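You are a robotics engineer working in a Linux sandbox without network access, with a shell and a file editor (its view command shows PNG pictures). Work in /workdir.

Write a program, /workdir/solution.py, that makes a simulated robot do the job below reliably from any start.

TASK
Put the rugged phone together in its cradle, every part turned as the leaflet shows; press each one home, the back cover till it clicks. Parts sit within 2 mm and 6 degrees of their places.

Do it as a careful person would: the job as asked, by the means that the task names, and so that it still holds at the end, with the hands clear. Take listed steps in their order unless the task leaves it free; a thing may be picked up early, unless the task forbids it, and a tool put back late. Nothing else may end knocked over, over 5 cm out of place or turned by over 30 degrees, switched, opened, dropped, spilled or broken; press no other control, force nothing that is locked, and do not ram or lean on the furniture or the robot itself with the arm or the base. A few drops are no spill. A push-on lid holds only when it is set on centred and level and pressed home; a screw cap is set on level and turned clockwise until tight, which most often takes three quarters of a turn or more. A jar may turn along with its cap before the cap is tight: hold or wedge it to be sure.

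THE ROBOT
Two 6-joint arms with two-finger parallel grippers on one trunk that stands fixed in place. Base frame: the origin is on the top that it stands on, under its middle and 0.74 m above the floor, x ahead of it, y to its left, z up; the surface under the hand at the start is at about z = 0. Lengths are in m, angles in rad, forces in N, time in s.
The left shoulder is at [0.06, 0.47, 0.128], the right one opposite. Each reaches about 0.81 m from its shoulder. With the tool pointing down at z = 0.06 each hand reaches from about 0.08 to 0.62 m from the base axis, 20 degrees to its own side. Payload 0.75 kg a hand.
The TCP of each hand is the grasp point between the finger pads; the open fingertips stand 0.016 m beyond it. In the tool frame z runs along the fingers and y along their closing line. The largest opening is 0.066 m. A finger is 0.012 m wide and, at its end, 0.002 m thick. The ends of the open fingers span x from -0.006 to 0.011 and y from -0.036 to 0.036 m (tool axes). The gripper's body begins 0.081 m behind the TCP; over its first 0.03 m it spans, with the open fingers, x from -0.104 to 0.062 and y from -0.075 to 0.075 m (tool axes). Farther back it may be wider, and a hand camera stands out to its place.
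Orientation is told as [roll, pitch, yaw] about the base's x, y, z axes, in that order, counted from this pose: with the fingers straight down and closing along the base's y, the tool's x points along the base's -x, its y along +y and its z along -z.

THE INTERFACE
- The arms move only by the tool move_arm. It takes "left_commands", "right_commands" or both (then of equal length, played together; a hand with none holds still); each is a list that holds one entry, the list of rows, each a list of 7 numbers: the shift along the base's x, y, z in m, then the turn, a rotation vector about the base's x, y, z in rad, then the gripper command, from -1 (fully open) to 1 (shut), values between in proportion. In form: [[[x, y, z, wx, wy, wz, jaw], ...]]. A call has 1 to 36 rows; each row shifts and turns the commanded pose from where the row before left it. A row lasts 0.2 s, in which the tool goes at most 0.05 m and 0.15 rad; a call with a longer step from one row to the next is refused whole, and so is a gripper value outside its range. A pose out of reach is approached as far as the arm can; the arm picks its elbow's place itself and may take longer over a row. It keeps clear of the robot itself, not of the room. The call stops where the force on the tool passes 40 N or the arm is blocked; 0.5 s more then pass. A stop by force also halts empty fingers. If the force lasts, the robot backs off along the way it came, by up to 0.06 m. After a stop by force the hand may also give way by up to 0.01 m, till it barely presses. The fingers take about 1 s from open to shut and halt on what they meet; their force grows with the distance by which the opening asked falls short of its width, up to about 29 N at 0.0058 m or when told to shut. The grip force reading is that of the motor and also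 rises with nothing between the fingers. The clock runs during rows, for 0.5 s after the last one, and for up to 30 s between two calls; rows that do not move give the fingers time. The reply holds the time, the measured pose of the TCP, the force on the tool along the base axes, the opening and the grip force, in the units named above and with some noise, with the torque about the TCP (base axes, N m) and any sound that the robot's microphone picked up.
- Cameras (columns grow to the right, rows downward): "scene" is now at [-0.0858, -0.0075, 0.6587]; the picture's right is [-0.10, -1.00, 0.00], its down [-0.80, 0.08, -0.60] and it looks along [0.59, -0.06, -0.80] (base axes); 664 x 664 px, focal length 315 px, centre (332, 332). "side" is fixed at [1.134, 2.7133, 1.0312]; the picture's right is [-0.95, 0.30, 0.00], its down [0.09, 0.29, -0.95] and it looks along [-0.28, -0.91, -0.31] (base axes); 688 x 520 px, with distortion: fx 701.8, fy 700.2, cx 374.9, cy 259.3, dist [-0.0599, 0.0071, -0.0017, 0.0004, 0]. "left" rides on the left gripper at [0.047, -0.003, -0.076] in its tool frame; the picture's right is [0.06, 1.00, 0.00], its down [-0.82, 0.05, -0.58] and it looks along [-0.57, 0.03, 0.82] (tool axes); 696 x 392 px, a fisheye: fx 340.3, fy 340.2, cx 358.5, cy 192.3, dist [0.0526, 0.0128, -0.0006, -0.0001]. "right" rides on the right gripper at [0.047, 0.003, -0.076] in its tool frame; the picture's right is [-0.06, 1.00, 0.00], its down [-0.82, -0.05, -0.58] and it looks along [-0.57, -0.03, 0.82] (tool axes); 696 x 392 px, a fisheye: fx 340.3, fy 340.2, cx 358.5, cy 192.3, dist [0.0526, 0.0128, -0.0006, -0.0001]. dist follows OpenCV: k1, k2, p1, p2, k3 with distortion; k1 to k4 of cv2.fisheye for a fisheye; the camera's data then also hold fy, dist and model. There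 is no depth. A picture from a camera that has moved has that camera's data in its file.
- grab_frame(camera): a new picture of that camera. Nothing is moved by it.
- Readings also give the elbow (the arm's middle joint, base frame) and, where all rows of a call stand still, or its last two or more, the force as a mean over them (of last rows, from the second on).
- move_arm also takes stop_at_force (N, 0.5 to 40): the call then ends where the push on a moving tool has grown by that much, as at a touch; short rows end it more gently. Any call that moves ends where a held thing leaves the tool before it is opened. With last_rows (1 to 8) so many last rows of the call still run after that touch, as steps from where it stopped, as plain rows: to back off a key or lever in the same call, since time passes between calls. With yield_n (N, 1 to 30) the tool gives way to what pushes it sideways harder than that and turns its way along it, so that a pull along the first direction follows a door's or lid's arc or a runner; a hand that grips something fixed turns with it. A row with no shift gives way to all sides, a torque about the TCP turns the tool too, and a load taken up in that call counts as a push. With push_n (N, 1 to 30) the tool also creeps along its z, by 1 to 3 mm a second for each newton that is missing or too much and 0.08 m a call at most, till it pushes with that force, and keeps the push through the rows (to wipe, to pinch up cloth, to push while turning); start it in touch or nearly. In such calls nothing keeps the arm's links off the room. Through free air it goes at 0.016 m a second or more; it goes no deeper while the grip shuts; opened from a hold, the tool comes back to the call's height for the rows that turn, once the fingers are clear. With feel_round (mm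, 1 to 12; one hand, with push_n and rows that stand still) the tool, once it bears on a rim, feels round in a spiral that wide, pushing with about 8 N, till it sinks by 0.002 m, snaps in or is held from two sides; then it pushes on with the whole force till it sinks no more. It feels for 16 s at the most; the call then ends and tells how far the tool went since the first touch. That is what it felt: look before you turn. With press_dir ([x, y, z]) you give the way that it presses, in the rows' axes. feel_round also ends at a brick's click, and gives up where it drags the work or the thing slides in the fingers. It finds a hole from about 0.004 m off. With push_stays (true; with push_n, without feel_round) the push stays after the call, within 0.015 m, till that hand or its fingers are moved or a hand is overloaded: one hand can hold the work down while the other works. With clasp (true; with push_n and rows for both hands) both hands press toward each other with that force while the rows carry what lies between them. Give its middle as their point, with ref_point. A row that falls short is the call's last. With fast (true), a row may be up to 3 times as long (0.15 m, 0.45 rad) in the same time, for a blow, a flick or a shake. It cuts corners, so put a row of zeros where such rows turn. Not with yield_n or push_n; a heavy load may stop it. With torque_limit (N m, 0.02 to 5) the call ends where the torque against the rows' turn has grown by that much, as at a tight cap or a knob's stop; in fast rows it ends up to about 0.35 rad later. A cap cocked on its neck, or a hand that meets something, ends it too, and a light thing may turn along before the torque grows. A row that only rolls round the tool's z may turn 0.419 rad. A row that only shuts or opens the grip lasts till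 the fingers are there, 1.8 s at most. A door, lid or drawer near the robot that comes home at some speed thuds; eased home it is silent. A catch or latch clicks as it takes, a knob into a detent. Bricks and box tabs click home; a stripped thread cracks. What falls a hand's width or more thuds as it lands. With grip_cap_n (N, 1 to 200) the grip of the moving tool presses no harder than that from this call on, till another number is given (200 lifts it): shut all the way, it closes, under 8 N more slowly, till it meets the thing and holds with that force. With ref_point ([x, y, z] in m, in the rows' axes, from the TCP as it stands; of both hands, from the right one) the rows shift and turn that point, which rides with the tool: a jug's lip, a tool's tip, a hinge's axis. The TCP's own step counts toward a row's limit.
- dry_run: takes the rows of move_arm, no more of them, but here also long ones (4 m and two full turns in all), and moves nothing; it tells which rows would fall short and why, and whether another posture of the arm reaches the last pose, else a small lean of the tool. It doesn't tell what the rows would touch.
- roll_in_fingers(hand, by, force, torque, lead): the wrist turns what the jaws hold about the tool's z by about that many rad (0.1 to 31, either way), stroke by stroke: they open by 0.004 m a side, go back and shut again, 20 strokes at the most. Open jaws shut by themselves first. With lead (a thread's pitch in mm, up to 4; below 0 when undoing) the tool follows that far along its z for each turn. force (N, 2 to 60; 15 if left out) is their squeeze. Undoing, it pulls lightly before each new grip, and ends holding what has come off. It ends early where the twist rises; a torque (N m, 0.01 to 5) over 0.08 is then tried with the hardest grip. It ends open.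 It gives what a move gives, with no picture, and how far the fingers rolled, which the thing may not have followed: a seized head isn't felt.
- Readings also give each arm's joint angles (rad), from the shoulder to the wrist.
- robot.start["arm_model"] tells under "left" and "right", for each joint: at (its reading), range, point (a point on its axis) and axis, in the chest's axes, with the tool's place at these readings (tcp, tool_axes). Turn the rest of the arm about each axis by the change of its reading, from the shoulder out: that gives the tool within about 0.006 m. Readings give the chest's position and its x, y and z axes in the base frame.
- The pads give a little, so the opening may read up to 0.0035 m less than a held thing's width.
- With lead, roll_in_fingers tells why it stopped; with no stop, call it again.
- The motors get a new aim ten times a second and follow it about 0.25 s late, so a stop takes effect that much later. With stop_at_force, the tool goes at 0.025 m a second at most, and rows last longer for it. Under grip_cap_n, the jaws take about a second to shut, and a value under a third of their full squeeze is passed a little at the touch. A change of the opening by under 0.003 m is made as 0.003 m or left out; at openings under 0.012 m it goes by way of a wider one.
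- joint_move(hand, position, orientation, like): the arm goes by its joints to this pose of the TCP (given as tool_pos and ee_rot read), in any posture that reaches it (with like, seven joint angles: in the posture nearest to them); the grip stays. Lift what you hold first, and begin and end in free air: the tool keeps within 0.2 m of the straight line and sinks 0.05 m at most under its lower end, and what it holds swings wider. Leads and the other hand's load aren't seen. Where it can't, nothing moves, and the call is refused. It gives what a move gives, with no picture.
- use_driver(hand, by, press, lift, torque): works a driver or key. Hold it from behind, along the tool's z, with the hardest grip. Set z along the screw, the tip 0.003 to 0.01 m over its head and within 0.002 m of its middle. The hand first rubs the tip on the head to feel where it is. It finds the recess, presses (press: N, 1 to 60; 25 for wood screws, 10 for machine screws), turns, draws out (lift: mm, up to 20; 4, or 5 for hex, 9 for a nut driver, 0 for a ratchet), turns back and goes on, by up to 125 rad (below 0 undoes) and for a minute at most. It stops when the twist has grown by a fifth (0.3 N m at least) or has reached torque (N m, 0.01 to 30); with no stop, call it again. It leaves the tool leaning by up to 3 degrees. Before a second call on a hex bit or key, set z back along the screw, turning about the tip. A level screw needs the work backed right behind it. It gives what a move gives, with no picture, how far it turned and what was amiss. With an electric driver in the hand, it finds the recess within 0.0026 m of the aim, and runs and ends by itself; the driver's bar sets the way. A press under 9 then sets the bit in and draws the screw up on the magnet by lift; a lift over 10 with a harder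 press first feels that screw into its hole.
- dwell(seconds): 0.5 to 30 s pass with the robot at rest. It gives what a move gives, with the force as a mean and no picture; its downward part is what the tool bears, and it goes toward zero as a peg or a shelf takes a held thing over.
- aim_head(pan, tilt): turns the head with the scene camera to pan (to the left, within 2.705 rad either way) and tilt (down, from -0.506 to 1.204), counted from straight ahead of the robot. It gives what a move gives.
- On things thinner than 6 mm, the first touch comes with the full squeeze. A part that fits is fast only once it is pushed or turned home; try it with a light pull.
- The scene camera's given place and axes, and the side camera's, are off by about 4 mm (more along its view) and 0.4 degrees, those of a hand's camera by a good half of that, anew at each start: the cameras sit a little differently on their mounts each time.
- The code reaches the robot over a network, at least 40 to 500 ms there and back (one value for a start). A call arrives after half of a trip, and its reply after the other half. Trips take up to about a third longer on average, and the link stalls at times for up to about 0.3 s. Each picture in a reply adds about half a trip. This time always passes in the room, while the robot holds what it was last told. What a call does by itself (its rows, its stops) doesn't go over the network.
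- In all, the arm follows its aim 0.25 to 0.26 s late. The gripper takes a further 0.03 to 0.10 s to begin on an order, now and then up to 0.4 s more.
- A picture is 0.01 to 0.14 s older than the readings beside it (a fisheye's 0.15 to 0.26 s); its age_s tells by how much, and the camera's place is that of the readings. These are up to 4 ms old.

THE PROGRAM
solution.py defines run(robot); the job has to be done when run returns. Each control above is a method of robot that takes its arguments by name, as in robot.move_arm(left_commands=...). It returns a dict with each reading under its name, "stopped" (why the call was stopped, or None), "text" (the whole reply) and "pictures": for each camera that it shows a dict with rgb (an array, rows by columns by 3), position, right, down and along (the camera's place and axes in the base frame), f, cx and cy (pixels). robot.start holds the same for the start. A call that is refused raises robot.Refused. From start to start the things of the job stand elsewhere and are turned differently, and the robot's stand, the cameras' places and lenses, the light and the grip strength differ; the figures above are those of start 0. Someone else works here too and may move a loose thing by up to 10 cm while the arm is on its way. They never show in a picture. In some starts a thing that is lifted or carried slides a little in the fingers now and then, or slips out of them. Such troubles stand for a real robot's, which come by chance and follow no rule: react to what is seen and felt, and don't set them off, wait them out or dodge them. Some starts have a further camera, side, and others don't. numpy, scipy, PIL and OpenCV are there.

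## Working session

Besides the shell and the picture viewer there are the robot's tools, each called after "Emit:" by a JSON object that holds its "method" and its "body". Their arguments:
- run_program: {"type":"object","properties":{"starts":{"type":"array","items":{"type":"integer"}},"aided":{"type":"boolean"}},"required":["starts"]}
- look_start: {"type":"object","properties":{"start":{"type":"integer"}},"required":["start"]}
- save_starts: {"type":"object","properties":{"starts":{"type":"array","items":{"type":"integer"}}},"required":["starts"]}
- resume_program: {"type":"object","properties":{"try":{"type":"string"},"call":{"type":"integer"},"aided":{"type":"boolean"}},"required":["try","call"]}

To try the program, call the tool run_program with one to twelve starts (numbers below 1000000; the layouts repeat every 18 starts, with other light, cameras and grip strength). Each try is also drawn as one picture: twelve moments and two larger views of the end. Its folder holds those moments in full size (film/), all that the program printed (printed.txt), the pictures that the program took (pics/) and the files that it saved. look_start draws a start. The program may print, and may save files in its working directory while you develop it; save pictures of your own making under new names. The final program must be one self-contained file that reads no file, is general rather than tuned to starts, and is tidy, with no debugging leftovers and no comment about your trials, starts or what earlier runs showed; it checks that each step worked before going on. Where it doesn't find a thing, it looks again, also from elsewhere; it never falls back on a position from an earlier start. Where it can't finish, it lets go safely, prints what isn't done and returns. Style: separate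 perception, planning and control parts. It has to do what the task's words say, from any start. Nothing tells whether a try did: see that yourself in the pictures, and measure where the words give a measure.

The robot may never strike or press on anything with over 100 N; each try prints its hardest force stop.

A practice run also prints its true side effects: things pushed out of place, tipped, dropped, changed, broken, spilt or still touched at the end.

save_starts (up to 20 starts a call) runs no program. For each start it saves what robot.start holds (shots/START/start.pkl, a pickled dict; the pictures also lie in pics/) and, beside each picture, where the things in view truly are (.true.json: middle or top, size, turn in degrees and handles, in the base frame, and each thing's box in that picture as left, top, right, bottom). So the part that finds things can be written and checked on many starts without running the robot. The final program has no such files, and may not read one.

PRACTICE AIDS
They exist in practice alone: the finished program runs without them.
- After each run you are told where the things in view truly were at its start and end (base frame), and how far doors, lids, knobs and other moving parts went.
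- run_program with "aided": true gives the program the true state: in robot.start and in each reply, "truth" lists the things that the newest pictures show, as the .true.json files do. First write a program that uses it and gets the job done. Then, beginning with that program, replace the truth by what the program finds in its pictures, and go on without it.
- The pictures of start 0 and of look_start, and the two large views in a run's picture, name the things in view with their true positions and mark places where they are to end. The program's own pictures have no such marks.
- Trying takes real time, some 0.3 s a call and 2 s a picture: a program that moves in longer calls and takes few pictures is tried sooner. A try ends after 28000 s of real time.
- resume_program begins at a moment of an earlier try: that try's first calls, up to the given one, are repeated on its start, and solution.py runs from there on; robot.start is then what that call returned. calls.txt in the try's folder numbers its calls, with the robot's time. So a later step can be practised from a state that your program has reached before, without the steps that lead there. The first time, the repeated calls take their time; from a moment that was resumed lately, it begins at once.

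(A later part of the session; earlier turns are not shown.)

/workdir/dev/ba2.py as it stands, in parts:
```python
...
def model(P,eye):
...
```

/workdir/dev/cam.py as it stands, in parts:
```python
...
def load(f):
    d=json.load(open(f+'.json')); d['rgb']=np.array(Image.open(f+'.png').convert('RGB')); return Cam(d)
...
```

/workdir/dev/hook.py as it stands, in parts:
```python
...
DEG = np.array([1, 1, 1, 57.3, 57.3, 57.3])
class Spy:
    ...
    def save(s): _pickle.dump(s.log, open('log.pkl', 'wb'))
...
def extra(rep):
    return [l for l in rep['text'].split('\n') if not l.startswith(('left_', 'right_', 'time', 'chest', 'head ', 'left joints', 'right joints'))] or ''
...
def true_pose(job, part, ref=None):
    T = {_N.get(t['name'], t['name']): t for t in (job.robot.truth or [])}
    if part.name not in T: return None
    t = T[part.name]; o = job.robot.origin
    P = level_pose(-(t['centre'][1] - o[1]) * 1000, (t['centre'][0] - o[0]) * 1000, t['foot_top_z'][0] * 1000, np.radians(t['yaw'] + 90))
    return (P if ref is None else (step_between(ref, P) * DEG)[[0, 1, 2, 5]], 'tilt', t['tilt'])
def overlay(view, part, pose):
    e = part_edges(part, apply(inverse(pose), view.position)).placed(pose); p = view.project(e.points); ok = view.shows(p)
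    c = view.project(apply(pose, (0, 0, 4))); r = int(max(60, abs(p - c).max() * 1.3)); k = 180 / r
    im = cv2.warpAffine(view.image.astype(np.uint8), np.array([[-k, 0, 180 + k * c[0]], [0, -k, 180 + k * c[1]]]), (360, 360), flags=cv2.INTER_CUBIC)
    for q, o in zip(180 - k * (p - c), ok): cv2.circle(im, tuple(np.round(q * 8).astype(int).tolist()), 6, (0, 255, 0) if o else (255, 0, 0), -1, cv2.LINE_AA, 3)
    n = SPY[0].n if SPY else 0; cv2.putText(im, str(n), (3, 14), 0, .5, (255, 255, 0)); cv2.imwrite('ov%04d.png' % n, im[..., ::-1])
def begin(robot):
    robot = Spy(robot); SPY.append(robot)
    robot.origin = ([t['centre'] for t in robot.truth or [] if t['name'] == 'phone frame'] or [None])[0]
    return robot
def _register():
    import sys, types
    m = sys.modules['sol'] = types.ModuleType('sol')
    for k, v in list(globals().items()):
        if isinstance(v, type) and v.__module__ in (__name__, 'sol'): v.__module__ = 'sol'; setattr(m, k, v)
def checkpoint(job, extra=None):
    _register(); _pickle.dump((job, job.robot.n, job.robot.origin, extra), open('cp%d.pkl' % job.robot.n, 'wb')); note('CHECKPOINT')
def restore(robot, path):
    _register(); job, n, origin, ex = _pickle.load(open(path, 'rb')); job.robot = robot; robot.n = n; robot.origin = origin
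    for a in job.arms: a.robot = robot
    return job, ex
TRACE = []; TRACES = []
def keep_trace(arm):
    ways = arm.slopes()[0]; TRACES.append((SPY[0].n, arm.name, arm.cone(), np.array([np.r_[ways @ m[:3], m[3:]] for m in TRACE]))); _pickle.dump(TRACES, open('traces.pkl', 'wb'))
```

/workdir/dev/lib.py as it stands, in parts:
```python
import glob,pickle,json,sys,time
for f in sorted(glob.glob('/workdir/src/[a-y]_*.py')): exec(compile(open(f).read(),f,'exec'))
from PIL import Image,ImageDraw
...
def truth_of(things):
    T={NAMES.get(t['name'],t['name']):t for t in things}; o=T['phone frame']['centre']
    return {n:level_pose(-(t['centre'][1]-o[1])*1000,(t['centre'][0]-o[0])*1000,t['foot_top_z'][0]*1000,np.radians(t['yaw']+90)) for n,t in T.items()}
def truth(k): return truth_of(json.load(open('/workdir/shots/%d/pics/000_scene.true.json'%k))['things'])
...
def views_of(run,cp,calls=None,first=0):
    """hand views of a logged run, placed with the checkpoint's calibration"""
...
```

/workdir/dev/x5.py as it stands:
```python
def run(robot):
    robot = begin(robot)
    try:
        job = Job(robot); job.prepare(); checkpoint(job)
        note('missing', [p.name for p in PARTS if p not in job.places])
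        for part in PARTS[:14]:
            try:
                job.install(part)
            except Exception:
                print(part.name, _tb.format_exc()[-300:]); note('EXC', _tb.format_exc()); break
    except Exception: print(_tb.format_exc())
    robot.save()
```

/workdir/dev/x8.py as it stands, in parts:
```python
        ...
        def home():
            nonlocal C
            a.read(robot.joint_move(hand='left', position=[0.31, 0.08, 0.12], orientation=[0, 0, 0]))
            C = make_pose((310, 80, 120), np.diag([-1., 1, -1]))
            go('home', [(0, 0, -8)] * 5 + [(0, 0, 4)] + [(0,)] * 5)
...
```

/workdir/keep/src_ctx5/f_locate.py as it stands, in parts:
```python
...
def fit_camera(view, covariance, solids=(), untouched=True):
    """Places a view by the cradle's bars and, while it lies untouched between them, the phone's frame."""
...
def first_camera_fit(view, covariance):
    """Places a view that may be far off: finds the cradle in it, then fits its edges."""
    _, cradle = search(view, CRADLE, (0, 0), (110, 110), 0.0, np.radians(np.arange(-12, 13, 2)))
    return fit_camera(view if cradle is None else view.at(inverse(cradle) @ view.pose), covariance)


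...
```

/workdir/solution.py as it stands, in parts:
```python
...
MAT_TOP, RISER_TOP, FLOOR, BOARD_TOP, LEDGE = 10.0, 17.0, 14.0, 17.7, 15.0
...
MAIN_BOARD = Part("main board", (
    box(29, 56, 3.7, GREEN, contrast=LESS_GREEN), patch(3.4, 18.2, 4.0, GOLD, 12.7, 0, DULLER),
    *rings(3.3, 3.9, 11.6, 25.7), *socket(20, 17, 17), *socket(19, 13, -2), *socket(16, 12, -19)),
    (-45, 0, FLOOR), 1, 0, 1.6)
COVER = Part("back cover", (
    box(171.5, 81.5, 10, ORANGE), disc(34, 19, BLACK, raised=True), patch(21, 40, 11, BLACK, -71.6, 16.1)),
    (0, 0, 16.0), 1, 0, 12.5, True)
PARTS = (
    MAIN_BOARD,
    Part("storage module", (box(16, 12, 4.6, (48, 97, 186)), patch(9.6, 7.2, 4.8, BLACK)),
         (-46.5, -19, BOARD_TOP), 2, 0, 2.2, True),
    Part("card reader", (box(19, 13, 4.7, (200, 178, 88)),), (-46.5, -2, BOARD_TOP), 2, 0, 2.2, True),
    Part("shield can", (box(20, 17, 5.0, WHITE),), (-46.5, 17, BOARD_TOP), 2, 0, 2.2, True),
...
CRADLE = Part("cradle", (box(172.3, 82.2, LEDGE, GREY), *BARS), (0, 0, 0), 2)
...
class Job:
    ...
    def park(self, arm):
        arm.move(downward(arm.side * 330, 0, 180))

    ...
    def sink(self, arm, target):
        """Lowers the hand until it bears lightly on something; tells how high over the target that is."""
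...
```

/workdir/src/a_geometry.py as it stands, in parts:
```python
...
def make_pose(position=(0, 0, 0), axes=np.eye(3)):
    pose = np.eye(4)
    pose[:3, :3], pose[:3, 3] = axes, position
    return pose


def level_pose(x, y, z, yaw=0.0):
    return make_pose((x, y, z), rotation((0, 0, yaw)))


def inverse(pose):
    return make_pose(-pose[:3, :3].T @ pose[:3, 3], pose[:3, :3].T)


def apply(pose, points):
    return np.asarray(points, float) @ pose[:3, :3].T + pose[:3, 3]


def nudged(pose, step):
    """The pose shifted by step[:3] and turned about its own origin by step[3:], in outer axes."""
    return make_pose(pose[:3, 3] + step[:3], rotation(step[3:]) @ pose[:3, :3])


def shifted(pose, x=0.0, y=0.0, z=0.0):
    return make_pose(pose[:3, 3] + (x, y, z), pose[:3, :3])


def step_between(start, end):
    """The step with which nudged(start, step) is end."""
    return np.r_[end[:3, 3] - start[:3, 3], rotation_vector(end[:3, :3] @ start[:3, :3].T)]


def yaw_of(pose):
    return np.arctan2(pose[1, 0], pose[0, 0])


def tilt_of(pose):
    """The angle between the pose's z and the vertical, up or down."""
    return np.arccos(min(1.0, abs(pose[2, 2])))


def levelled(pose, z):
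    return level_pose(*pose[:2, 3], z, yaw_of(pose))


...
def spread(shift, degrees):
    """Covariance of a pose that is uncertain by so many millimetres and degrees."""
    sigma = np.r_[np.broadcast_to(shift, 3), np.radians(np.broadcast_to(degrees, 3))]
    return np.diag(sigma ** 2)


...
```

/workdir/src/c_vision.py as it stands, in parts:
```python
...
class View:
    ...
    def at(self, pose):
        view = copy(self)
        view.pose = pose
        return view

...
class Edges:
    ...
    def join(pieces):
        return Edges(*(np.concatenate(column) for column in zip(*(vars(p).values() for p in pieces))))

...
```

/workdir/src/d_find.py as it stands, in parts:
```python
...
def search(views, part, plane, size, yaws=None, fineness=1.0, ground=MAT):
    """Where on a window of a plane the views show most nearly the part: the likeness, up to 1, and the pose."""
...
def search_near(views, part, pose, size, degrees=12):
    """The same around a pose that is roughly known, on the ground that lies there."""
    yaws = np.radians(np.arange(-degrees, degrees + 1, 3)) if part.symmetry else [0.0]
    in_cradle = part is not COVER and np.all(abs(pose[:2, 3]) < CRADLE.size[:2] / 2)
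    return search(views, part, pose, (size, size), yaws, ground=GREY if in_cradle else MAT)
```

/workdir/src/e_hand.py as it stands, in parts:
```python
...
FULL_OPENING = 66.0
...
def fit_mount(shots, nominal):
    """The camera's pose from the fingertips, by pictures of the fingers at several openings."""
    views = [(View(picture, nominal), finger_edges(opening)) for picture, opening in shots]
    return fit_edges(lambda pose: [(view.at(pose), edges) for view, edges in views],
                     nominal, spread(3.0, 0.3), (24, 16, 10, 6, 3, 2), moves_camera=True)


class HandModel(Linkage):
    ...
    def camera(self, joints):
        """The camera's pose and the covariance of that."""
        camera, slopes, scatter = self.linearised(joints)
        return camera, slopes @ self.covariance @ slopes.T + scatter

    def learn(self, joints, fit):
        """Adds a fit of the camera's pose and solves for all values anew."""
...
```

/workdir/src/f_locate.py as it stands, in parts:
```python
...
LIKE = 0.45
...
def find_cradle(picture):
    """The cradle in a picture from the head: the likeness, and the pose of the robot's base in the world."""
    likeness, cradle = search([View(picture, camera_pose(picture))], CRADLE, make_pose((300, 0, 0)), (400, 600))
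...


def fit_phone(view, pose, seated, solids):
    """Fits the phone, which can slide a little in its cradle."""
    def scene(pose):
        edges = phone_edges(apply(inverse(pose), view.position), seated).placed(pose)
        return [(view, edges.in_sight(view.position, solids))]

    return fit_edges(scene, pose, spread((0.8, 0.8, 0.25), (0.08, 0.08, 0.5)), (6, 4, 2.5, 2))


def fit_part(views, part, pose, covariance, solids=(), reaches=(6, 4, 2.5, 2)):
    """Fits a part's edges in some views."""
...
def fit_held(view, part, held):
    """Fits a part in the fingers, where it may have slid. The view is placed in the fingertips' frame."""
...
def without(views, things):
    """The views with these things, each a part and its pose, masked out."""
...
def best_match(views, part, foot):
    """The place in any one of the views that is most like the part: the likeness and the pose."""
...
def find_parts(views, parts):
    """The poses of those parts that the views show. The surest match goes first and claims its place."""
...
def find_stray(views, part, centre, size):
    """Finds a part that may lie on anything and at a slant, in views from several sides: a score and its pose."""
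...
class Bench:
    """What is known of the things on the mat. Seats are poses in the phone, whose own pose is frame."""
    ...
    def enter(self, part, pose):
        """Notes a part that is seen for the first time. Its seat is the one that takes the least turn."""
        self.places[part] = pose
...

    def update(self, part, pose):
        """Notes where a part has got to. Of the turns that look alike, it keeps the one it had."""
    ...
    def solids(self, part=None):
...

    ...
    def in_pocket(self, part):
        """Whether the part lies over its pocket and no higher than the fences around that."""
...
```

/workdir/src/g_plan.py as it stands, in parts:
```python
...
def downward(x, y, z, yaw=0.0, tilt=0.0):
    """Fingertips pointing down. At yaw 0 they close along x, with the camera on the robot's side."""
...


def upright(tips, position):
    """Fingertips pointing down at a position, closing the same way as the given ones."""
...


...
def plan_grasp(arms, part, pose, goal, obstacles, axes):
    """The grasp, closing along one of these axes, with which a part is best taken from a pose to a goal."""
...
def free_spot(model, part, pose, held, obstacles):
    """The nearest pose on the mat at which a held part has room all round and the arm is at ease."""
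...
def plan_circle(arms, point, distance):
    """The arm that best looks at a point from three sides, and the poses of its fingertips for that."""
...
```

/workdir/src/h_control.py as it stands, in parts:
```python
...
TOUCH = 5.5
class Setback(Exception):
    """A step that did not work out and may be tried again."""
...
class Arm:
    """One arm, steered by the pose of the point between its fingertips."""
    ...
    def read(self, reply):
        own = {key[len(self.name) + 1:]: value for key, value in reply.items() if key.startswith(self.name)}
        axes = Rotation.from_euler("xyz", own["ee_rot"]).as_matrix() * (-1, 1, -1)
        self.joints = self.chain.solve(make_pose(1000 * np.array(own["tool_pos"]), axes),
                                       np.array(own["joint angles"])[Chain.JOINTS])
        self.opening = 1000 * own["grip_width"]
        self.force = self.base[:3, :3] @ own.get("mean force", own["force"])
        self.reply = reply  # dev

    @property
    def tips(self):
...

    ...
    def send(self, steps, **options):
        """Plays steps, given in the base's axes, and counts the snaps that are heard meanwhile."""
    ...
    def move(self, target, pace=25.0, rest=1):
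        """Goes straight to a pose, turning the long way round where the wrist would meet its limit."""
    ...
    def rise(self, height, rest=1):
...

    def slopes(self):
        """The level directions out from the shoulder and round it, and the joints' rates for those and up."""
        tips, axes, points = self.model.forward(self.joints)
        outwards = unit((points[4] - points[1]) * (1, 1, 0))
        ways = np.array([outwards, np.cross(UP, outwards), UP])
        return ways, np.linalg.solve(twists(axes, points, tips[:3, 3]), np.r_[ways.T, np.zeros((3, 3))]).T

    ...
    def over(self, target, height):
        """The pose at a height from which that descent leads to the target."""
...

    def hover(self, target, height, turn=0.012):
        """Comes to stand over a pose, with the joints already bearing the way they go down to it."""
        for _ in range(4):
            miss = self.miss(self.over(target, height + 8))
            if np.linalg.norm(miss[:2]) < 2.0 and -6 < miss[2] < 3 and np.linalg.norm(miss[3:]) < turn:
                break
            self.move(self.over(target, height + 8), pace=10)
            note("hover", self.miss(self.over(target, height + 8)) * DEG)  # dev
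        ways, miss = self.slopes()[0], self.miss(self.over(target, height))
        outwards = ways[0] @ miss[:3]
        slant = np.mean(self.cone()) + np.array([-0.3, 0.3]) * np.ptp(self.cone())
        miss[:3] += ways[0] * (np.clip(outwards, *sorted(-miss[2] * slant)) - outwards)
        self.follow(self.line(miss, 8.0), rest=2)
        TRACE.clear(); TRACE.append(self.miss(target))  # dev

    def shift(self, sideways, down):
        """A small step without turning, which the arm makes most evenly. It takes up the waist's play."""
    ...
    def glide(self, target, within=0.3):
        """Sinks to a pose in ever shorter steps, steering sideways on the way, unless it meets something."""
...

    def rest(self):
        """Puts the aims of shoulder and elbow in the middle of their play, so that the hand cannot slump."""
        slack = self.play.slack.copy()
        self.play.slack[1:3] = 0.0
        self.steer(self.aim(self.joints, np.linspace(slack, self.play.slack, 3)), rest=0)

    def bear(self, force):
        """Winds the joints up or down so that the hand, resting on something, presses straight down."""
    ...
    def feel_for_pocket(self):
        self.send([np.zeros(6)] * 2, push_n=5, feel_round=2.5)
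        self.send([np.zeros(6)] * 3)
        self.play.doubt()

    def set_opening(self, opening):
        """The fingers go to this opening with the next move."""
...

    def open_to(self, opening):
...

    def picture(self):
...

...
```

```bash
cd /workdir && python3 - <<'E'
old=open('keep/src_ctx5/f_locate.py').read()
head=old[:old.index('def fit_phone')]
head=head.replace('''    _, cradle = search(view, CRADLE, (0, 0), (110, 110), 0.0, np.radians(np.arange(-12, 13, 2)))
    return fit_camera(view if cradle is None else view.at(inverse(cradle) @ view.pose), covariance)''',
'''    _, cradle = search([view], CRADLE, np.eye(4), (110, 110), np.radians(np.arange(-12, 13, 2)))
    return fit_camera(view.at(inverse(cradle) @ view.pose), covariance)''')
print(head[:200]); open('src/e_hand.py','a').write(head)
def sub(f,a,b):
    s=open(f).read(); assert a in s,(f,a); open(f,'w').write(s.replace(a,b,1))
sub('src/h_control.py','''        self.send([np.zeros(6)] * 2, push_n=5, feel_round=2.5)''','''        self.send([np.zeros(6)] * 2, push_n=5, feel_round=2.5, press_dir=[0.0, 0.0, -1.0])''')
sub('src/h_control.py','''        self.reply = reply  # dev
''','''        self.reply = reply  # dev
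''')
E
cat > src/i_lookout.py <<'E'
# ======================================================================================
# Looking: the moves that serve perception
# ======================================================================================

HEAD_POSES = ((0.0, 0.95), (0.35, 1.1), (-0.35, 0.8))
CALIBRATION_POSES = ((0, 0, 55, 0), (70, 20, 55, 0), (40, 0, 60, 1.4), (70, -10, 60, -1.4))
SURVEY_POSES = ((170, -60, 170), (260, 0, 170), (200, 100, 170), (70, 80, 160))


class Lookout:
    """Takes the hands' cameras to where they see things, and keeps the bench up to date."""

    def __init__(self, robot, bench):
        self.bench = bench
        base = self.find_base(robot)
        self.arms = [Arm(robot, name, base) for name in ("left", "right")]

    @staticmethod
    def find_base(robot):
        likeness, base = find_cradle(robot.start["pictures"]["scene"])
        note("cradle", likeness)  # dev
        for pan, tilt in HEAD_POSES:
            if likeness < LIKE:
                robot.aim_head(pan=pan, tilt=tilt)
                likeness, base = find_cradle(robot.grab_frame(camera="scene")["pictures"]["scene"])
        if likeness < LIKE:
            raise Setback("the cradle is not to be seen")
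        return base

    def call_up(self, arm):
        """Clears the bench for one arm."""
        for other in self.arms:
            if other is not arm:
                other.park()

    def look(self, arm, solids=(), untouched=False):
        """A view from the hand. Whatever it shows of the cradle goes into the arm's calibration."""
        view, covariance = arm.look()
        fit = fit_camera(view, covariance, [*self.bench.solids(), *solids], untouched)
        if fit.seen > 15 and fit.agreement > 0.6:
            arm.model.learn(arm.joints, fit)
        note("look", arm.name, "seen %.0f %.2f" % (fit.seen, fit.agreement), step_between(view.pose, fit.pose) * DEG)  # dev
        return view.at(arm.model.camera(arm.joints)[0])

    def calibrate(self, arm):
        """Learns where the camera sits by the fingers, and where the hand truly is by the cradle."""
        self.call_up(arm)
        arm.move(downward(0, -15, 130))
        shots = []
        for opening in (16, 40, FULL_OPENING):
            arm.open_to(opening)
            shots.append((arm.picture(), arm.opening))
        arm.model.mount = fit_mount(shots, arm.model.mount).pose
        for x, y, z in ((0, -15, 130), (30, -30, 150), (-20, 10, 110)):
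            arm.move(downward(arm.side * x, y, z))
            fit = first_camera_fit(*arm.look())
            note("first", fit.seen, fit.agreement)  # dev
            if fit.agreement > 0.6:
                break
        else:
            raise Setback(f"the {arm.name} camera does not show the cradle")
        arm.model.learn(arm.joints, fit)
        for x, y, z, yaw in CALIBRATION_POSES:
            arm.move(downward(arm.side * x, y, z, arm.side * yaw), rest=2)
            self.look(arm, untouched=True)

    def survey(self, arm, offset=(0, 0, 0), untouched=False):
        """Views from high over the arm's half of the mat."""
        self.call_up(arm)
        arm.set_opening(FULL_OPENING)
        arm.rise(70)
        views = []
        for x, y, z in np.add(SURVEY_POSES, offset):
            arm.move(downward(arm.side * x, y, z), rest=2)
            views.append(self.look(arm, untouched=untouched))
        return views

    def take_stock(self):
        views = []
        for arm in self.arms:
            self.calibrate(arm)
            views += self.survey(arm, untouched=True)
        for part, pose in find_parts(views, PARTS).items():
            self.bench.enter(part, pose)

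    def circle(self, part, point):
        """Views of a place from three sides."""
        arm, poses = plan_circle(self.arms, point, 60 + 0.3 * part.size[0])
        self.call_up(arm)
        arm.rise(70)
        arm.set_opening(FULL_OPENING)
        views = []
        for pose in poses:
            arm.move(pose, rest=3)
            views.append(self.look(arm))
        return views

    def likely_places(self, part):
        """Where to look for a part: where it last was, then where wider views show something like it."""
        if part in self.bench.places:
            yield self.bench.places[part][:3, 3]
        for offset in ((0, 0, 0), (-40, 25, -35)):
            views = [view for arm in self.arms for view in self.survey(arm, offset)]
            yield best_match(without(views, self.bench.others(part)), part, MAT_TOP)[1][:3, 3]

    def seek(self, part):
        """Finds a part that is not known to lie where it was."""
        for point in self.likely_places(part):
            for size in (130, 40):
                views = self.circle(part, point)
                score, pose = find_stray(views, part, point, size) if len(views) > 1 else (0.0, make_pose(point))
                note("SEEK", part.name, len(views), score, pose[:3, 3], np.degrees(tilt_of(pose)), true_pose(self, part, pose))  # dev
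                keep_views(self, views, part, point, size, pose)  # dev
                near, point = np.linalg.norm(pose[:2, 3] - point[:2]) < 15, pose[:3, 3]
                if near or score < LIKE:
                    break
            if score > 0.6:
                return self.bench.update(part, pose)
        raise Setback("it is not to be found")

    def locate(self, arm, part, views):
        """Takes one more view of a loose part from near by and fits its pose."""
        views.append(self.look(arm))
        pose, doubt = self.bench.places[part], 1.0
        if len(views) == 1:
            turns = [pose, pose @ level_pose(0, 0, 0, np.pi)][:1 + (part.symmetry == 1)]
            likeness, pose = max((search_near(views, part, turn, 20) for turn in turns), key=likeness_of)
            note("likeness", likeness, [round(search_near(views, part, turn, 20)[0], 2) for turn in turns])  # dev
            if likeness < LIKE:
                raise Setback("it is not where it was")
            doubt = 2.0
        fit = fit_part(views, part, pose, spread((doubt, doubt, 0.3), (0.1, 0.1, 2 * doubt if part.symmetry else 0.01)))
        note("located", fit.seen, fit.agreement, fit.pose[:3, 3], np.degrees(yaw_of(fit.pose)), true_pose(self, part, fit.pose))  # dev
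        if fit.agreement < 0.5:
            overlay(views[-1], part, fit.pose)  # dev
            raise Setback("it does not show clearly")
        self.bench.places[part] = fit.pose
        return fit.pose

    def track_phone(self, view, solids):
        """The phone's pose as this view shows it."""
        fit = fit_phone(view, self.bench.frame, self.bench.seated, solids)
        note("phone", fit.seen, fit.agreement, step_between(np.eye(4), fit.pose) * DEG)  # dev
        if fit.agreement < 0.5:
            return self.bench.frame
        self.bench.frame = levelled(fit.pose, 0.0)
        return fit.pose

    def inspect(self, arm, part):
        """Looks at a part in its pocket; tells by what step it misses its seat."""
        bench = self.bench
        self.call_up(arm)
        arm.set_opening(FULL_OPENING)
        arm.move(upright(arm.tips, apply(bench.seat(part), (0, 0, part.size[2] + 20))), pace=8, rest=4)
        view = self.look(arm)
        seat = self.track_phone(view, [(bench.seat(part), part.size)]) @ bench.seats[part]
        others = [(pose, other.size) for other, pose in bench.others(part) if other is not MAIN_BOARD]
        fit = fit_part([view], part, seat, spread(1.0, (3, 3, 3 if part.symmetry else 0.01)), others)
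        note("SEATED", part.name, fit.seen, fit.agreement, step_between(seat, fit.pose) * DEG, true_pose(self, part, seat))  # dev
        overlay(view, part, fit.pose)  # dev
        bench.places[part] = bench.seat(part) @ inverse(seat) @ fit.pose
        if fit.agreement < 0.4 or not bench.in_pocket(part):
            raise Setback("it does not lie in its pocket")
        return step_between(seat, fit.pose)


E
cat > src/j_job.py <<'E'
# ======================================================================================
# The job
# ======================================================================================

CARRY = 36.0
ATTEMPTS = 6


@dataclass
class Grip:
    """A part in the hand: its width between the fingers and its pose from the fingertips."""
    part: Part
    width: float
    held: np.ndarray


class Job:
    """Takes the parts into the phone one by one. Only one arm is at work at a time."""

    def __init__(self, robot):
        self.bench = Bench()
        self.lookout = Lookout(robot, self.bench)
        self.arms = self.lookout.arms
        self.arm, self.grip, self.snaps_before = self.arms[0], None, 0

    @property
    def snapped(self):
        """Whether the part that is being put in has been heard to snap home."""
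        return sum(arm.snaps for arm in self.arms) > self.snaps_before

    @property
    def holding(self):
        return self.grip is not None and -3.0 < self.arm.opening - self.grip.width < 1.5

    def reach_for(self, part, grasp):
        """Brings the open fingers down around a loose part; gives the part's pose."""
        arm, hold, views = self.arm, grasp.hold, []
        arm.set_opening(grasp.opening)
        arm.move(arm.over(self.bench.places[part] @ hold, 40), rest=2)
        pose = self.lookout.locate(arm, part, views)
        clear = part.size[2] - part.grip_height + 3
        for attempt in range(7):
            arm.hover(pose @ hold, 16)
            arm.glide(arm.over(pose @ hold, clear), 1.5)
            pose = self.lookout.locate(arm, part, views[:1])
            note("gate", arm.miss(arm.over(pose @ hold, clear)) * DEG)  # dev
            if np.linalg.norm(arm.miss(arm.over(pose @ hold, clear))[:2]) < 2.5:
                arm.glide(shifted(pose @ hold, z=0.2), 0.4)
                note("glide", arm.miss(pose @ hold) * DEG, arm.force)  # dev
                arm.rest()
                note("rested", arm.miss(pose @ hold) * DEG, arm.force)  # dev
                miss = arm.miss(pose @ hold)
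                if np.linalg.norm(miss[:2]) < 1.8 and abs(miss[2]) < 0.7 + 0.15 * attempt:
                    return pose
            arm.rise((pose @ hold)[2, 3] + 24)
        raise Setback("the fingers did not get to it")

    def pick(self, part, grasp):
        note("pick", part.name, grasp.arm.name, grasp.hold[:3, 2], grasp.hold[:3, 0], grasp.opening - grasp.width)  # dev
        arm = self.arm = grasp.arm
        self.lookout.call_up(arm)
        pose = self.reach_for(part, grasp)
        arm.open_to(0)
        note("grip", arm.opening, grasp.width, arm.miss(pose @ grasp.hold) * DEG, arm.force)  # dev
        held = inverse(arm.tips) @ pose
        held[1, 3] = 0.0
        if part is not COVER:
            held[:3, :3] = grasp.hold[:3, :3].T
        self.grip = Grip(part, grasp.width, held)
        if not self.holding:
            self.grip = None
            raise Setback("the fingers did not close on it")
        arm.rise(arm.tips[2, 3] + max(CARRY - pose[2, 3], 14), rest=2)
        self.check_hold()
        checkpoint(self)  # dev

    def check_hold(self):
        """Finds the part's pose in the fingers; gives the view past it and that pose."""
        arm, grip = self.arm, self.grip
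        if not self.holding:
            raise Setback("it has slipped out of the fingers")
        self.bench.places[grip.part] = arm.tips @ grip.held
        view = self.lookout.look(arm)
        fit = fit_held(view.at(arm.model.mount), grip.part, grip.held)
        note("hold", fit.seen, fit.agreement, fit.pose[:3, 3], step_between(grip.held, fit.pose) * DEG, arm.opening)  # dev
        overlay(view.at(arm.model.mount), grip.part, fit.pose)  # dev
        if fit.agreement < 0.35:
            raise Setback("it sits askew in the fingers")
        return view, fit.pose

    def release(self):
        arm, grip = self.arm, self.grip
        arm.bear(2.0)
        self.bench.places[grip.part], self.grip = arm.tips @ grip.held, None
        arm.open_to(grip.width + (20 if grip.part is COVER else 5.5))
        arm.rise(arm.tips[2, 3] + 16)

    def set_down(self):
        """Lays the held part on a free spot of the mat."""
        arm, part, held = self.arm, self.grip.part, self.grip.held
        arm.rise(arm.tips[2, 3] + CARRY - (arm.tips @ held)[2, 3])
        spot = free_spot(arm.model, part, arm.tips @ held, held, self.bench.obstacles(part))
        if spot is None:
            raise Setback("there is no room to lay it down")
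        note("set down", spot[:3, 3])  # dev
        target = spot @ inverse(held)
        arm.move(arm.over(target, CARRY - MAT_TOP), pace=12)
        arm.hover(target, 12, 0.03)
        arm.glide(shifted(target, z=3))
        arm.sink(target)
        self.release()
        self.bench.places[part] = levelled(self.bench.places[part], MAT_TOP)

    def fetch(self, part):
        """Takes a part the way it fits into the phone. If it lies badly for that, it goes by way of the mat."""
        bench = self.bench
        pose, obstacles = bench.places[part], bench.obstacles(part)
        grasp = plan_grasp(self.arms, part, pose, bench.seat(part), obstacles, [part.grip_axis])
        if grasp is None or grasp.cramped or tilt_of(pose) > 0.03 or pose[2, 3] > RISER_TOP + 1:
            grasp = plan_grasp(self.arms, part, pose, levelled(pose, MAT_TOP), obstacles, [0, 1])
            if grasp is not None:
                self.pick(part, grasp)
                self.set_down()
                grasp = plan_grasp(self.arms, part, bench.places[part], bench.seat(part), obstacles, [part.grip_axis])
        if grasp is None:
            raise Setback("no hand can take it as it lies")
        self.pick(part, grasp)

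    def push(self, part):
        """Presses ever harder, until the part snaps in or has had all the force it needs."""
        for force in (6, 12, 17, 22) + (26,) * part.snaps + (29, 32, 34) * (part is COVER):
            if not self.snapped:
                self.arm.bear(force)
                note("lean", force, self.arm.tips[:3, 3], self.arm.force, extra(self.arm.reply))  # dev
        self.arm.bear(5.0)

    def insert(self):
        """Brings the held part into its pocket."""
        arm, part, held, touches = self.arm, self.grip.part, self.grip.held, 0
        carry(self)  # dev
        arm.move(arm.over(self.bench.seat(part) @ inverse(held), CARRY - part.seat[2]))
        for attempt in range(10):
            arm.hover(self.bench.seat(part) @ inverse(held), 15, 0.4 / np.linalg.norm(part.size[:2] / 2) + 0.002)
            view, held = self.check_hold()
            seat = self.lookout.track_phone(view, [(arm.tips @ held, part.size)]) @ self.bench.seats[part]
            target = seat @ inverse(held)
            arm.glide(shifted(target, z=3.3))
            miss = step_between(arm.tips @ held, seat)
            note("glide", miss * DEG, arm.force)  # dev
            if np.linalg.norm(miss[:2]) < 0.6 + 0.1 * attempt and miss[2] > -4.0 - 0.3 * attempt:
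                height = arm.sink(target)
                note("DEPTH", part.name, held[2, 3], height, arm.miss(target)[:2], arm.force[2])  # dev
                if not self.snapped and (height > 1.8 or touches):
                    arm.feel_for_pocket()
                    arm.bear(3.0)
                    height = -arm.miss(target)[2]
                    note("FELT", part.name, held[2, 3], height, arm.miss(target)[:2], arm.force)  # dev
                if part.snaps and not self.snapped:
                    self.push(part)
                    note("HELDPRESS", part.name, self.snapped, arm.miss(target) * DEG, arm.force)  # dev
                touches += 1
                if self.snapped or height < 1.5 + 0.3 * touches and (touches > 1 or not part.snaps):
                    return
                arm.bear(2.0)
            arm.rise(target[2, 3] + 23)
        raise Setback("it did not go into its pocket")

    def press(self, part):
        """Presses a part home with the shut fingers; tells how far above its seat they feel it."""
        arm = self.arm
        spot = upright(arm.tips, apply(self.bench.seat(part), (*part.press_spot, part.size[2])))
        arm.set_opening(0)
        for _ in range(5):
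            arm.hover(spot, 12, 0.03)
            if np.linalg.norm(arm.glide(shifted(spot, z=2.5), 0.5)[:2]) < 1.5:
                break
            arm.rise(spot[2, 3] + 20)
        self.push(part)
        height = -arm.miss(spot)[2]
        note("PRESSED", part.name, self.snapped, arm.miss(spot) * DEG, arm.force)  # dev
        arm.bear(2.0)
        arm.rise(spot[2, 3] + 12)
        return height

    def secure(self, part, leeway):
        """Makes sure that a part in its pocket is home: by its snap, or else by touch and sight."""
        if not self.snapped:
            self.lookout.inspect(self.arm, part)
            felt = self.press(part)
        if part.snaps and not self.snapped:
            raise Setback("it did not snap in")
        if not part.snaps:
            miss = self.lookout.inspect(self.arm, part)
            note("HOME", part.name, felt, miss[2], np.degrees(np.linalg.norm(miss[3:5])))  # dev
            if (felt + miss[2]) / 2 > 0.85 + leeway or np.linalg.norm(miss[3:5]) > 0.08:
                raise Setback("it stands proud of its pocket")

    def let_go(self):
        """Gets the hand empty and clear of the work, whatever it was doing."""
        arm, grip = self.arm, self.grip
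        if self.holding and self.snapped:
            self.release()
        elif self.holding:
            self.set_down()
        else:
            if grip is not None:
                self.bench.places[grip.part], self.grip = arm.tips @ grip.held, None
            arm.open_to(arm.opening + 6)
        arm.rise(60)

    def install(self, part):
        self.snaps_before = sum(arm.snaps for arm in self.arms)
        for attempt in range(ATTEMPTS):
            try:
                if attempt or part not in self.bench.places:
                    self.let_go()
                    if not self.snapped:
                        self.lookout.seek(part)
                if not self.snapped and not (attempt % 2 and self.bench.in_pocket(part)):
                    self.fetch(part)
                    self.insert()
                    self.release()
                self.secure(part, leeway=0.15 * attempt)
            except Setback as setback:
                print(f"Setback with the {part.name}: {setback}.")
                note("SETBACK", part.name, setback)  # dev
                checkpoint(self)  # dev
            else:
                del self.bench.places[part]
                self.bench.seated[part] = self.bench.seats[part]
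                checkpoint(self)  # dev
                return
        raise Setback(f"the {part.name} could not be put in")

    def finish(self):
        self.let_go()
        for arm in self.arms:
            arm.set_opening(FULL_OPENING)
            arm.park()


E
python3 - <<'E'
def sub(f,a,b):
    f='/workdir/'+f; s=open(f).read(); assert a in s,(f,a); open(f,'w').write(s.replace(a,b,1))
sub('src/h_control.py','''    def slopes(self):''','''    def park(self):
        """Goes up and aside, out of the other arm's way."""
        place = downward(self.side * 330, 0, 180)
        if np.linalg.norm(self.miss(place)[:3]) > 30:
            self.rise(60)
            self.move(place)

    def slopes(self):''')
sub('src/h_control.py','''    def rest(self):''','''    def sink(self, target):
        """Lowers the hand until it bears lightly on something; tells how high over the target that is."""
        top, sent = self.tips[2, 3], 0.0
        while sent - (top - self.tips[2, 3]) < 2.0 and self.force[2] < TOUCH and sent < 8:
            self.shift(0.5 * self.miss(target)[:2], 0.9)
            sent += 0.9
        return -self.miss(target)[2]

    def rest(self):''')
sub('src/h_control.py','''        TRACE.clear(); TRACE.append(self.miss(target))  # dev
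''','')
sub('src/h_control.py','''            TRACE.append(self.miss(target))  # dev
''','')
s=open('/workdir/dev/hook.py').read()
s=s[:s.index('TRACE = []')]
s=s.replace("(job.robot.truth or [])","(SPY[0].truth or [])").replace("o = job.robot.origin","o = SPY[0].origin")
s=s.replace("_pickle.dump((job, job.robot.n, job.robot.origin, extra), open('cp%d.pkl' % job.robot.n, 'wb'))","_pickle.dump((job, SPY[0].n, SPY[0].origin, extra), open('cp%d.pkl' % SPY[0].n, 'wb'))")
s=s.replace("job.robot = robot; robot.n = n","robot.n = n")
s=s.replace("    for a in job.arms: a.robot = robot\n","""    for a in job.arms: a.robot = robot
    by = {p.name: p for p in PARTS}; b = job.bench
    for d in ('places', 'seats', 'seated'): setattr(b, d, {by[p.name]: v for p, v in getattr(b, d).items()})
    if job.grip: job.grip.part = by[job.grip.part.name]
""")
s+='''def keep_views(look, views, part, point, size, pose):
    _register(); vs = [copy(v) for v in views]
    for v in vs: v.image = v.image.astype(np.uint8)
    _pickle.dump((vs, part.name, point, size, pose, true_pose(look, part), [(p.name, q) for p, q in look.bench.others(part)]), open('seek%04d.pkl' % SPY[0].n, 'wb'))
def carry(job): pass
def main(robot, parts=PARTS, cp=None):
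    robot = begin(robot); job = None
    try:
        if cp: job = restore(robot, cp)[0]
        else: job = Job(robot); job.lookout.take_stock(); checkpoint(job)
        for part in parts:
            if part not in job.bench.seated: job.install(part)
    except Exception: print(_tb.format_exc()[-400:]); note('EXC', _tb.format_exc())
    try: job.finish()
    except Exception: print(_tb.format_exc()[-400:])
    robot.save()
'''
open('/workdir/dev/hook.py','w').write(s)
open('/workdir/dev/x5.py','w').write('def run(robot): main(robot)\n')
open('/workdir/dev/x10.py','w').write('''_rng = np.random.default_rng(); _dropped = set()
def carry(job):
    part, arm = job.grip.part, job.arm
    if part in _dropped: return
    _dropped.add(part)
    f = _rng.uniform(0.15, 1.0)
    step = arm.miss(arm.over(job.bench.seat(part) @ inverse(job.grip.held), CARRY - part.seat[2]))
    arm.move(nudged(arm.tips, step * f), rest=0)
    arm.open_to(job.grip.width + 6); note('DROPPED', part.name, f, true_pose(job, part))
    arm.move(nudged(arm.tips, step * min(1 - f, 25 / np.linalg.norm(step[:3]))))
    raise Setback('test drop')
def run(robot): main(robot)
''')
E
sed -i 's/^import glob,pickle,json,sys,time/import glob,pickle,json,sys,time\nnote=lambda *a:None\nDEG=__import__("numpy").array([1,1,1,57.3,57.3,57.3])/' dev/lib.py
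cat > dev/t7.py <<'E'
exec(open('dev/lib.py').read())
# survey check on logged runs
for run in sys.argv[1:]:
    cp=sorted(glob.glob(run+'/cp*.pkl'),key=lambda f:int(f.split('cp')[-1][:-4]))[0]; n=int(cp.split('cp')[-1][:-4])
    job,V=views_of(run,cp.split('/')[-1],range(n+1)); views=[v[0] for v in V.values() if v[2][2,3]>145]
    L=pickle.load(open(run+'/log.pkl','rb')); T={}
    for name,kw,rep in L[:n]:
        for t in rep.get('truth') or []: T.setdefault(t['name'],t)
    T=truth_of(list(T.values())); lk={}
    def note(*a):
        if a[0]=='found': lk[a[1]]=a[2]
    t=time.time(); F=find_parts(views,PARTS)
    print(run,len(views),'%.0fs'%(time.time()-t),' '.join('%.2f/%.0f'%(lk.get(p.name,0),np.linalg.norm((F[p]-T[p.name])[:2,3]) if p in F else -1) for p in PARTS),flush=True)
E
./build.sh dev/x10.py; python3 dev/t7.py runs/021_start12 runs/021_start7 runs/021_start9
```

```text
def hand_view(picture, pose, mount, opening):
    """A hand camera's view with the fingers masked out."""
    view = View(picture, pose)
    for side in (1, -1):
        view.hide(apply(pose @ inverseTraceback (most recent call last):
  File "/workdir/dev/t7.py", line 9, in <module>
    T=truth_of(list(T.values())); lk={}
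  File "<string>", line 10, in truth_of
KeyError: 'foot_top_z'
```

```bash
cd /workdir && sed -i "s/for n,t in T.items()}/for n,t in T.items() if 'foot_top_z' in t and 'yaw' in t}/" dev/lib.py && python3 dev/t7.py runs/021_start12 runs/021_start7 runs/021_start9 runs/021_start11 runs/020_start3
```

```text
runs/021_start12 8 50s 0.80/1 0.80/1 0.86/1 0.87/0 0.87/0 0.89/0 0.90/1 0.90/0 0.77/0 0.74/1 0.87/0 0.86/1 0.76/2 0.88/1
runs/021_start7 8 45s 0.81/0 0.81/0 0.86/2 0.86/0 0.88/0 0.90/1 0.90/0 0.90/0 0.84/0 0.76/1 0.89/1 0.88/0 0.77/1 0.83/2
runs/021_start9 8 44s 0.79/1 0.79/1 0.86/0 0.87/1 0.86/0 0.88/0 0.90/0 0.88/0 0.78/0 0.75/1 0.85/1 0.87/0 0.76/2 0.87/1
runs/021_start11 8 43s 0.79/1 0.82/0 0.85/0 0.87/0 0.87/0 0.89/1 0.91/0 0.89/0 0.87/0 0.74/1 0.92/1 0.88/0 0.79/1 0.88/1
runs/020_start3 8 44s 0.82/0 0.82/0 0.84/0 0.86/1 0.88/0 0.89/0 0.88/0 0.90/1 0.84/0 0.76/1 0.86/0 0.87/1 0.77/2 0.86/0
```

Emit:
{"method": "run_program", "body": {"starts": [13,14], "aided": true}}

```text
start 13: the program ran to its end; ended at 1081 s after 657 calls; force stops 0; side effects: none; picture: runs/022_start13/film.png
truly, at the start (base frame, m): phone main board middle [0.38, 0.185, 0.02], turned -82.0 degrees; earpiece middle [0.245, 0.245, 0.021], turned -15.0 degrees; earphone socket middle [0.22, -0.14, 0.021], turned -76.0 degrees; loudspeaker middle [0.29, -0.13, 0.021], turned -20.0 degrees; coin motor middle [0.38, -0.075, 0.021], turned -90.0 degrees; rugged battery middle [0.39, -0.005, 0.021], turned -85.0 degrees; shield can middle [0.405, 0.115, 0.02], turned -100.0 degrees; card reader middle [0.38, 0.065, 0.02], turned -78.0 degrees; storage module middle [0.4, 0.245, 0.02], turned -10.0 degrees; main camera middle [0.28, 0.17, 0.022], turned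 -75.0 degrees; wide camera middle [0.32, 0.235, 0.022], turned -102.0 degrees; front camera middle [0.215, 0.18, 0.021], turned -70.0 degrees; charging board middle [0.385, -0.135, 0.021], turned -100.0 degrees; back cover middle [0.195, -0.25, 0.02], turned 153.0 degrees; phone work board middle [0.305, 0.02, 0.009], turned -90.0 degrees; phone frame middle [0.26, 0.02, 0.014], turned -90.0 degrees
truly, at the end (base frame, m): phone main board middle [0.26, 0.065, 0.017], turned -90.0 degrees; earpiece middle [0.245, 0.245, 0.021], turned -15.0 degrees; earphone socket middle [0.22, -0.14, 0.021], turned -76.0 degrees; loudspeaker middle [0.29, -0.13, 0.021], turned -20.0 degrees; rugged battery middle [0.39, -0.005, 0.021], turned -85.0 degrees; shield can middle [0.405, 0.115, 0.02], turned -100.0 degrees; card reader middle [0.38, 0.065, 0.02], turned -78.0 degrees; storage module middle [0.362, 0.203, 0.013], turned -28.0 degrees; main camera middle [0.28, 0.17, 0.022], turned -75.0 degrees; wide camera middle [0.32, 0.235, 0.022], turned -102.0 degrees; front camera middle [0.215, 0.18, 0.021], turned -70.0 degrees; charging board middle [0.385, -0.135, 0.021], turned -100.0 degrees; back cover middle [0.195, -0.25, 0.02], turned 153.0 degrees; yellow small plug middle [0.206, 0.401, 0.009], turned 90.0 degrees; blue flat plug middle [0.214, 0.439, 0.009], turned 90.0 degrees; yellow lead middle [0.347, 0.401, 0.007]
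Setback with the main board: test drop.
Setback with the storage module: test drop.
Setback with the storage module: the fingers did not get to it.
Setback with the storage module: the fingers did not get to it.
Setback with the storage module: the fingers did not get to it.
Setback with the storage module: the fingers did not get to it.
Setback with the storage module: the fingers did not get to it.
Traceback (most recent call last):
  File "solution.py", line 1677, in main
    if part not in job.bench.seated: job.install(part)
                                     ~~~~~~~~~~~^^^^^^
  File "solution.py", line 1604, in install
    raise Setback(f"the {part.name} could not be put in")
sol.Setback: the storage module could not be put in

start 14: the program ran to its end; ended at 2326 s after 1059 calls; force stops 0; side effects: none; picture: runs/022_start14/film.png
truly, at the start (base frame, m): phone main board middle [0.38, 0.185, 0.02], turned -82.0 degrees; earpiece middle [0.245, 0.245, 0.021], turned -15.0 degrees; earphone socket middle [0.22, -0.14, 0.021], turned -76.0 degrees; loudspeaker middle [0.29, -0.13, 0.021], turned -20.0 degrees; coin motor middle [0.38, -0.075, 0.021], turned -90.0 degrees; rugged battery middle [0.39, -0.005, 0.021], turned -85.0 degrees; shield can middle [0.405, 0.115, 0.02], turned -100.0 degrees; card reader middle [0.38, 0.065, 0.02], turned -78.0 degrees; storage module middle [0.4, 0.245, 0.02], turned -10.0 degrees; main camera middle [0.28, 0.17, 0.022], turned -75.0 degrees; wide camera middle [0.32, 0.235, 0.022], turned -102.0 degrees; front camera middle [0.215, 0.18, 0.021], turned -70.0 degrees; charging board middle [0.385, -0.135, 0.021], turned -100.0 degrees; back cover middle [0.303, -0.284, 0.02],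 turned -8.0 degrees; phone work board middle [0.305, 0.02, 0.009], turned -90.0 degrees; phone frame middle [0.26, 0.02, 0.014], turned -90.0 degrees
truly, at the end (base frame, m): phone main board middle [0.26, 0.065, 0.017], turned -90.0 degrees; earpiece middle [0.245, 0.245, 0.021], turned -15.0 degrees; earphone socket middle [0.22, -0.14, 0.021], turned -76.0 degrees; loudspeaker middle [0.29, -0.13, 0.021], turned -20.0 degrees; coin motor middle [0.38, -0.075, 0.021], turned -90.0 degrees; rugged battery middle [0.39, -0.005, 0.021], turned -85.0 degrees; shield can middle [0.277, 0.067, 0.021], turned -90.0 degrees; card reader middle [0.258, 0.067, 0.021], turned -90.0 degrees; storage module middle [0.241, 0.066, 0.021], turned -88.0 degrees; main camera middle [0.299, 0.113, 0.019], turned -63.0 degrees; wide camera middle [0.265, 0.092, 0.019], turned -90.0 degrees; front camera middle [0.215, 0.18, 0.021], turned -70.0 degrees; charging board middle [0.385, -0.135, 0.021], turned -100.0 degrees; back cover middle [0.303, -0.284, 0.02], turned -8.0 degrees; yellow small plug middle [0.206, 0.401, 0.009], turned 90.0 degrees; blue flat plug middle [0.213, 0.439, 0.009], turned 90.0 degrees
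Setback with the main board: test drop.
Setback with the storage module: test drop.
Setback with the card reader: test drop.
Setback with the shield can: test drop.
Setback with the wide camera: test drop.
Setback with the main camera: test drop.
Setback with the main camera: it is not to be found.
Setback with the main camera: it is not to be found.
Setback with the main camera: it is not to be found.
Setback with the main camera: it is not to be found.
Setback with the main camera: it is not to be found.
Traceback (most recent call last):
  File "solution.py", line 1677, in main
    if part not in job.bench.seated: job.install(part)
                                     ~~~~~~~~~~~^^^^^^
  File "solution.py", line 1604, in install
    raise Setback(f"the {part.name} could not be put in")
sol.Setback: the main camera could not be put in
```

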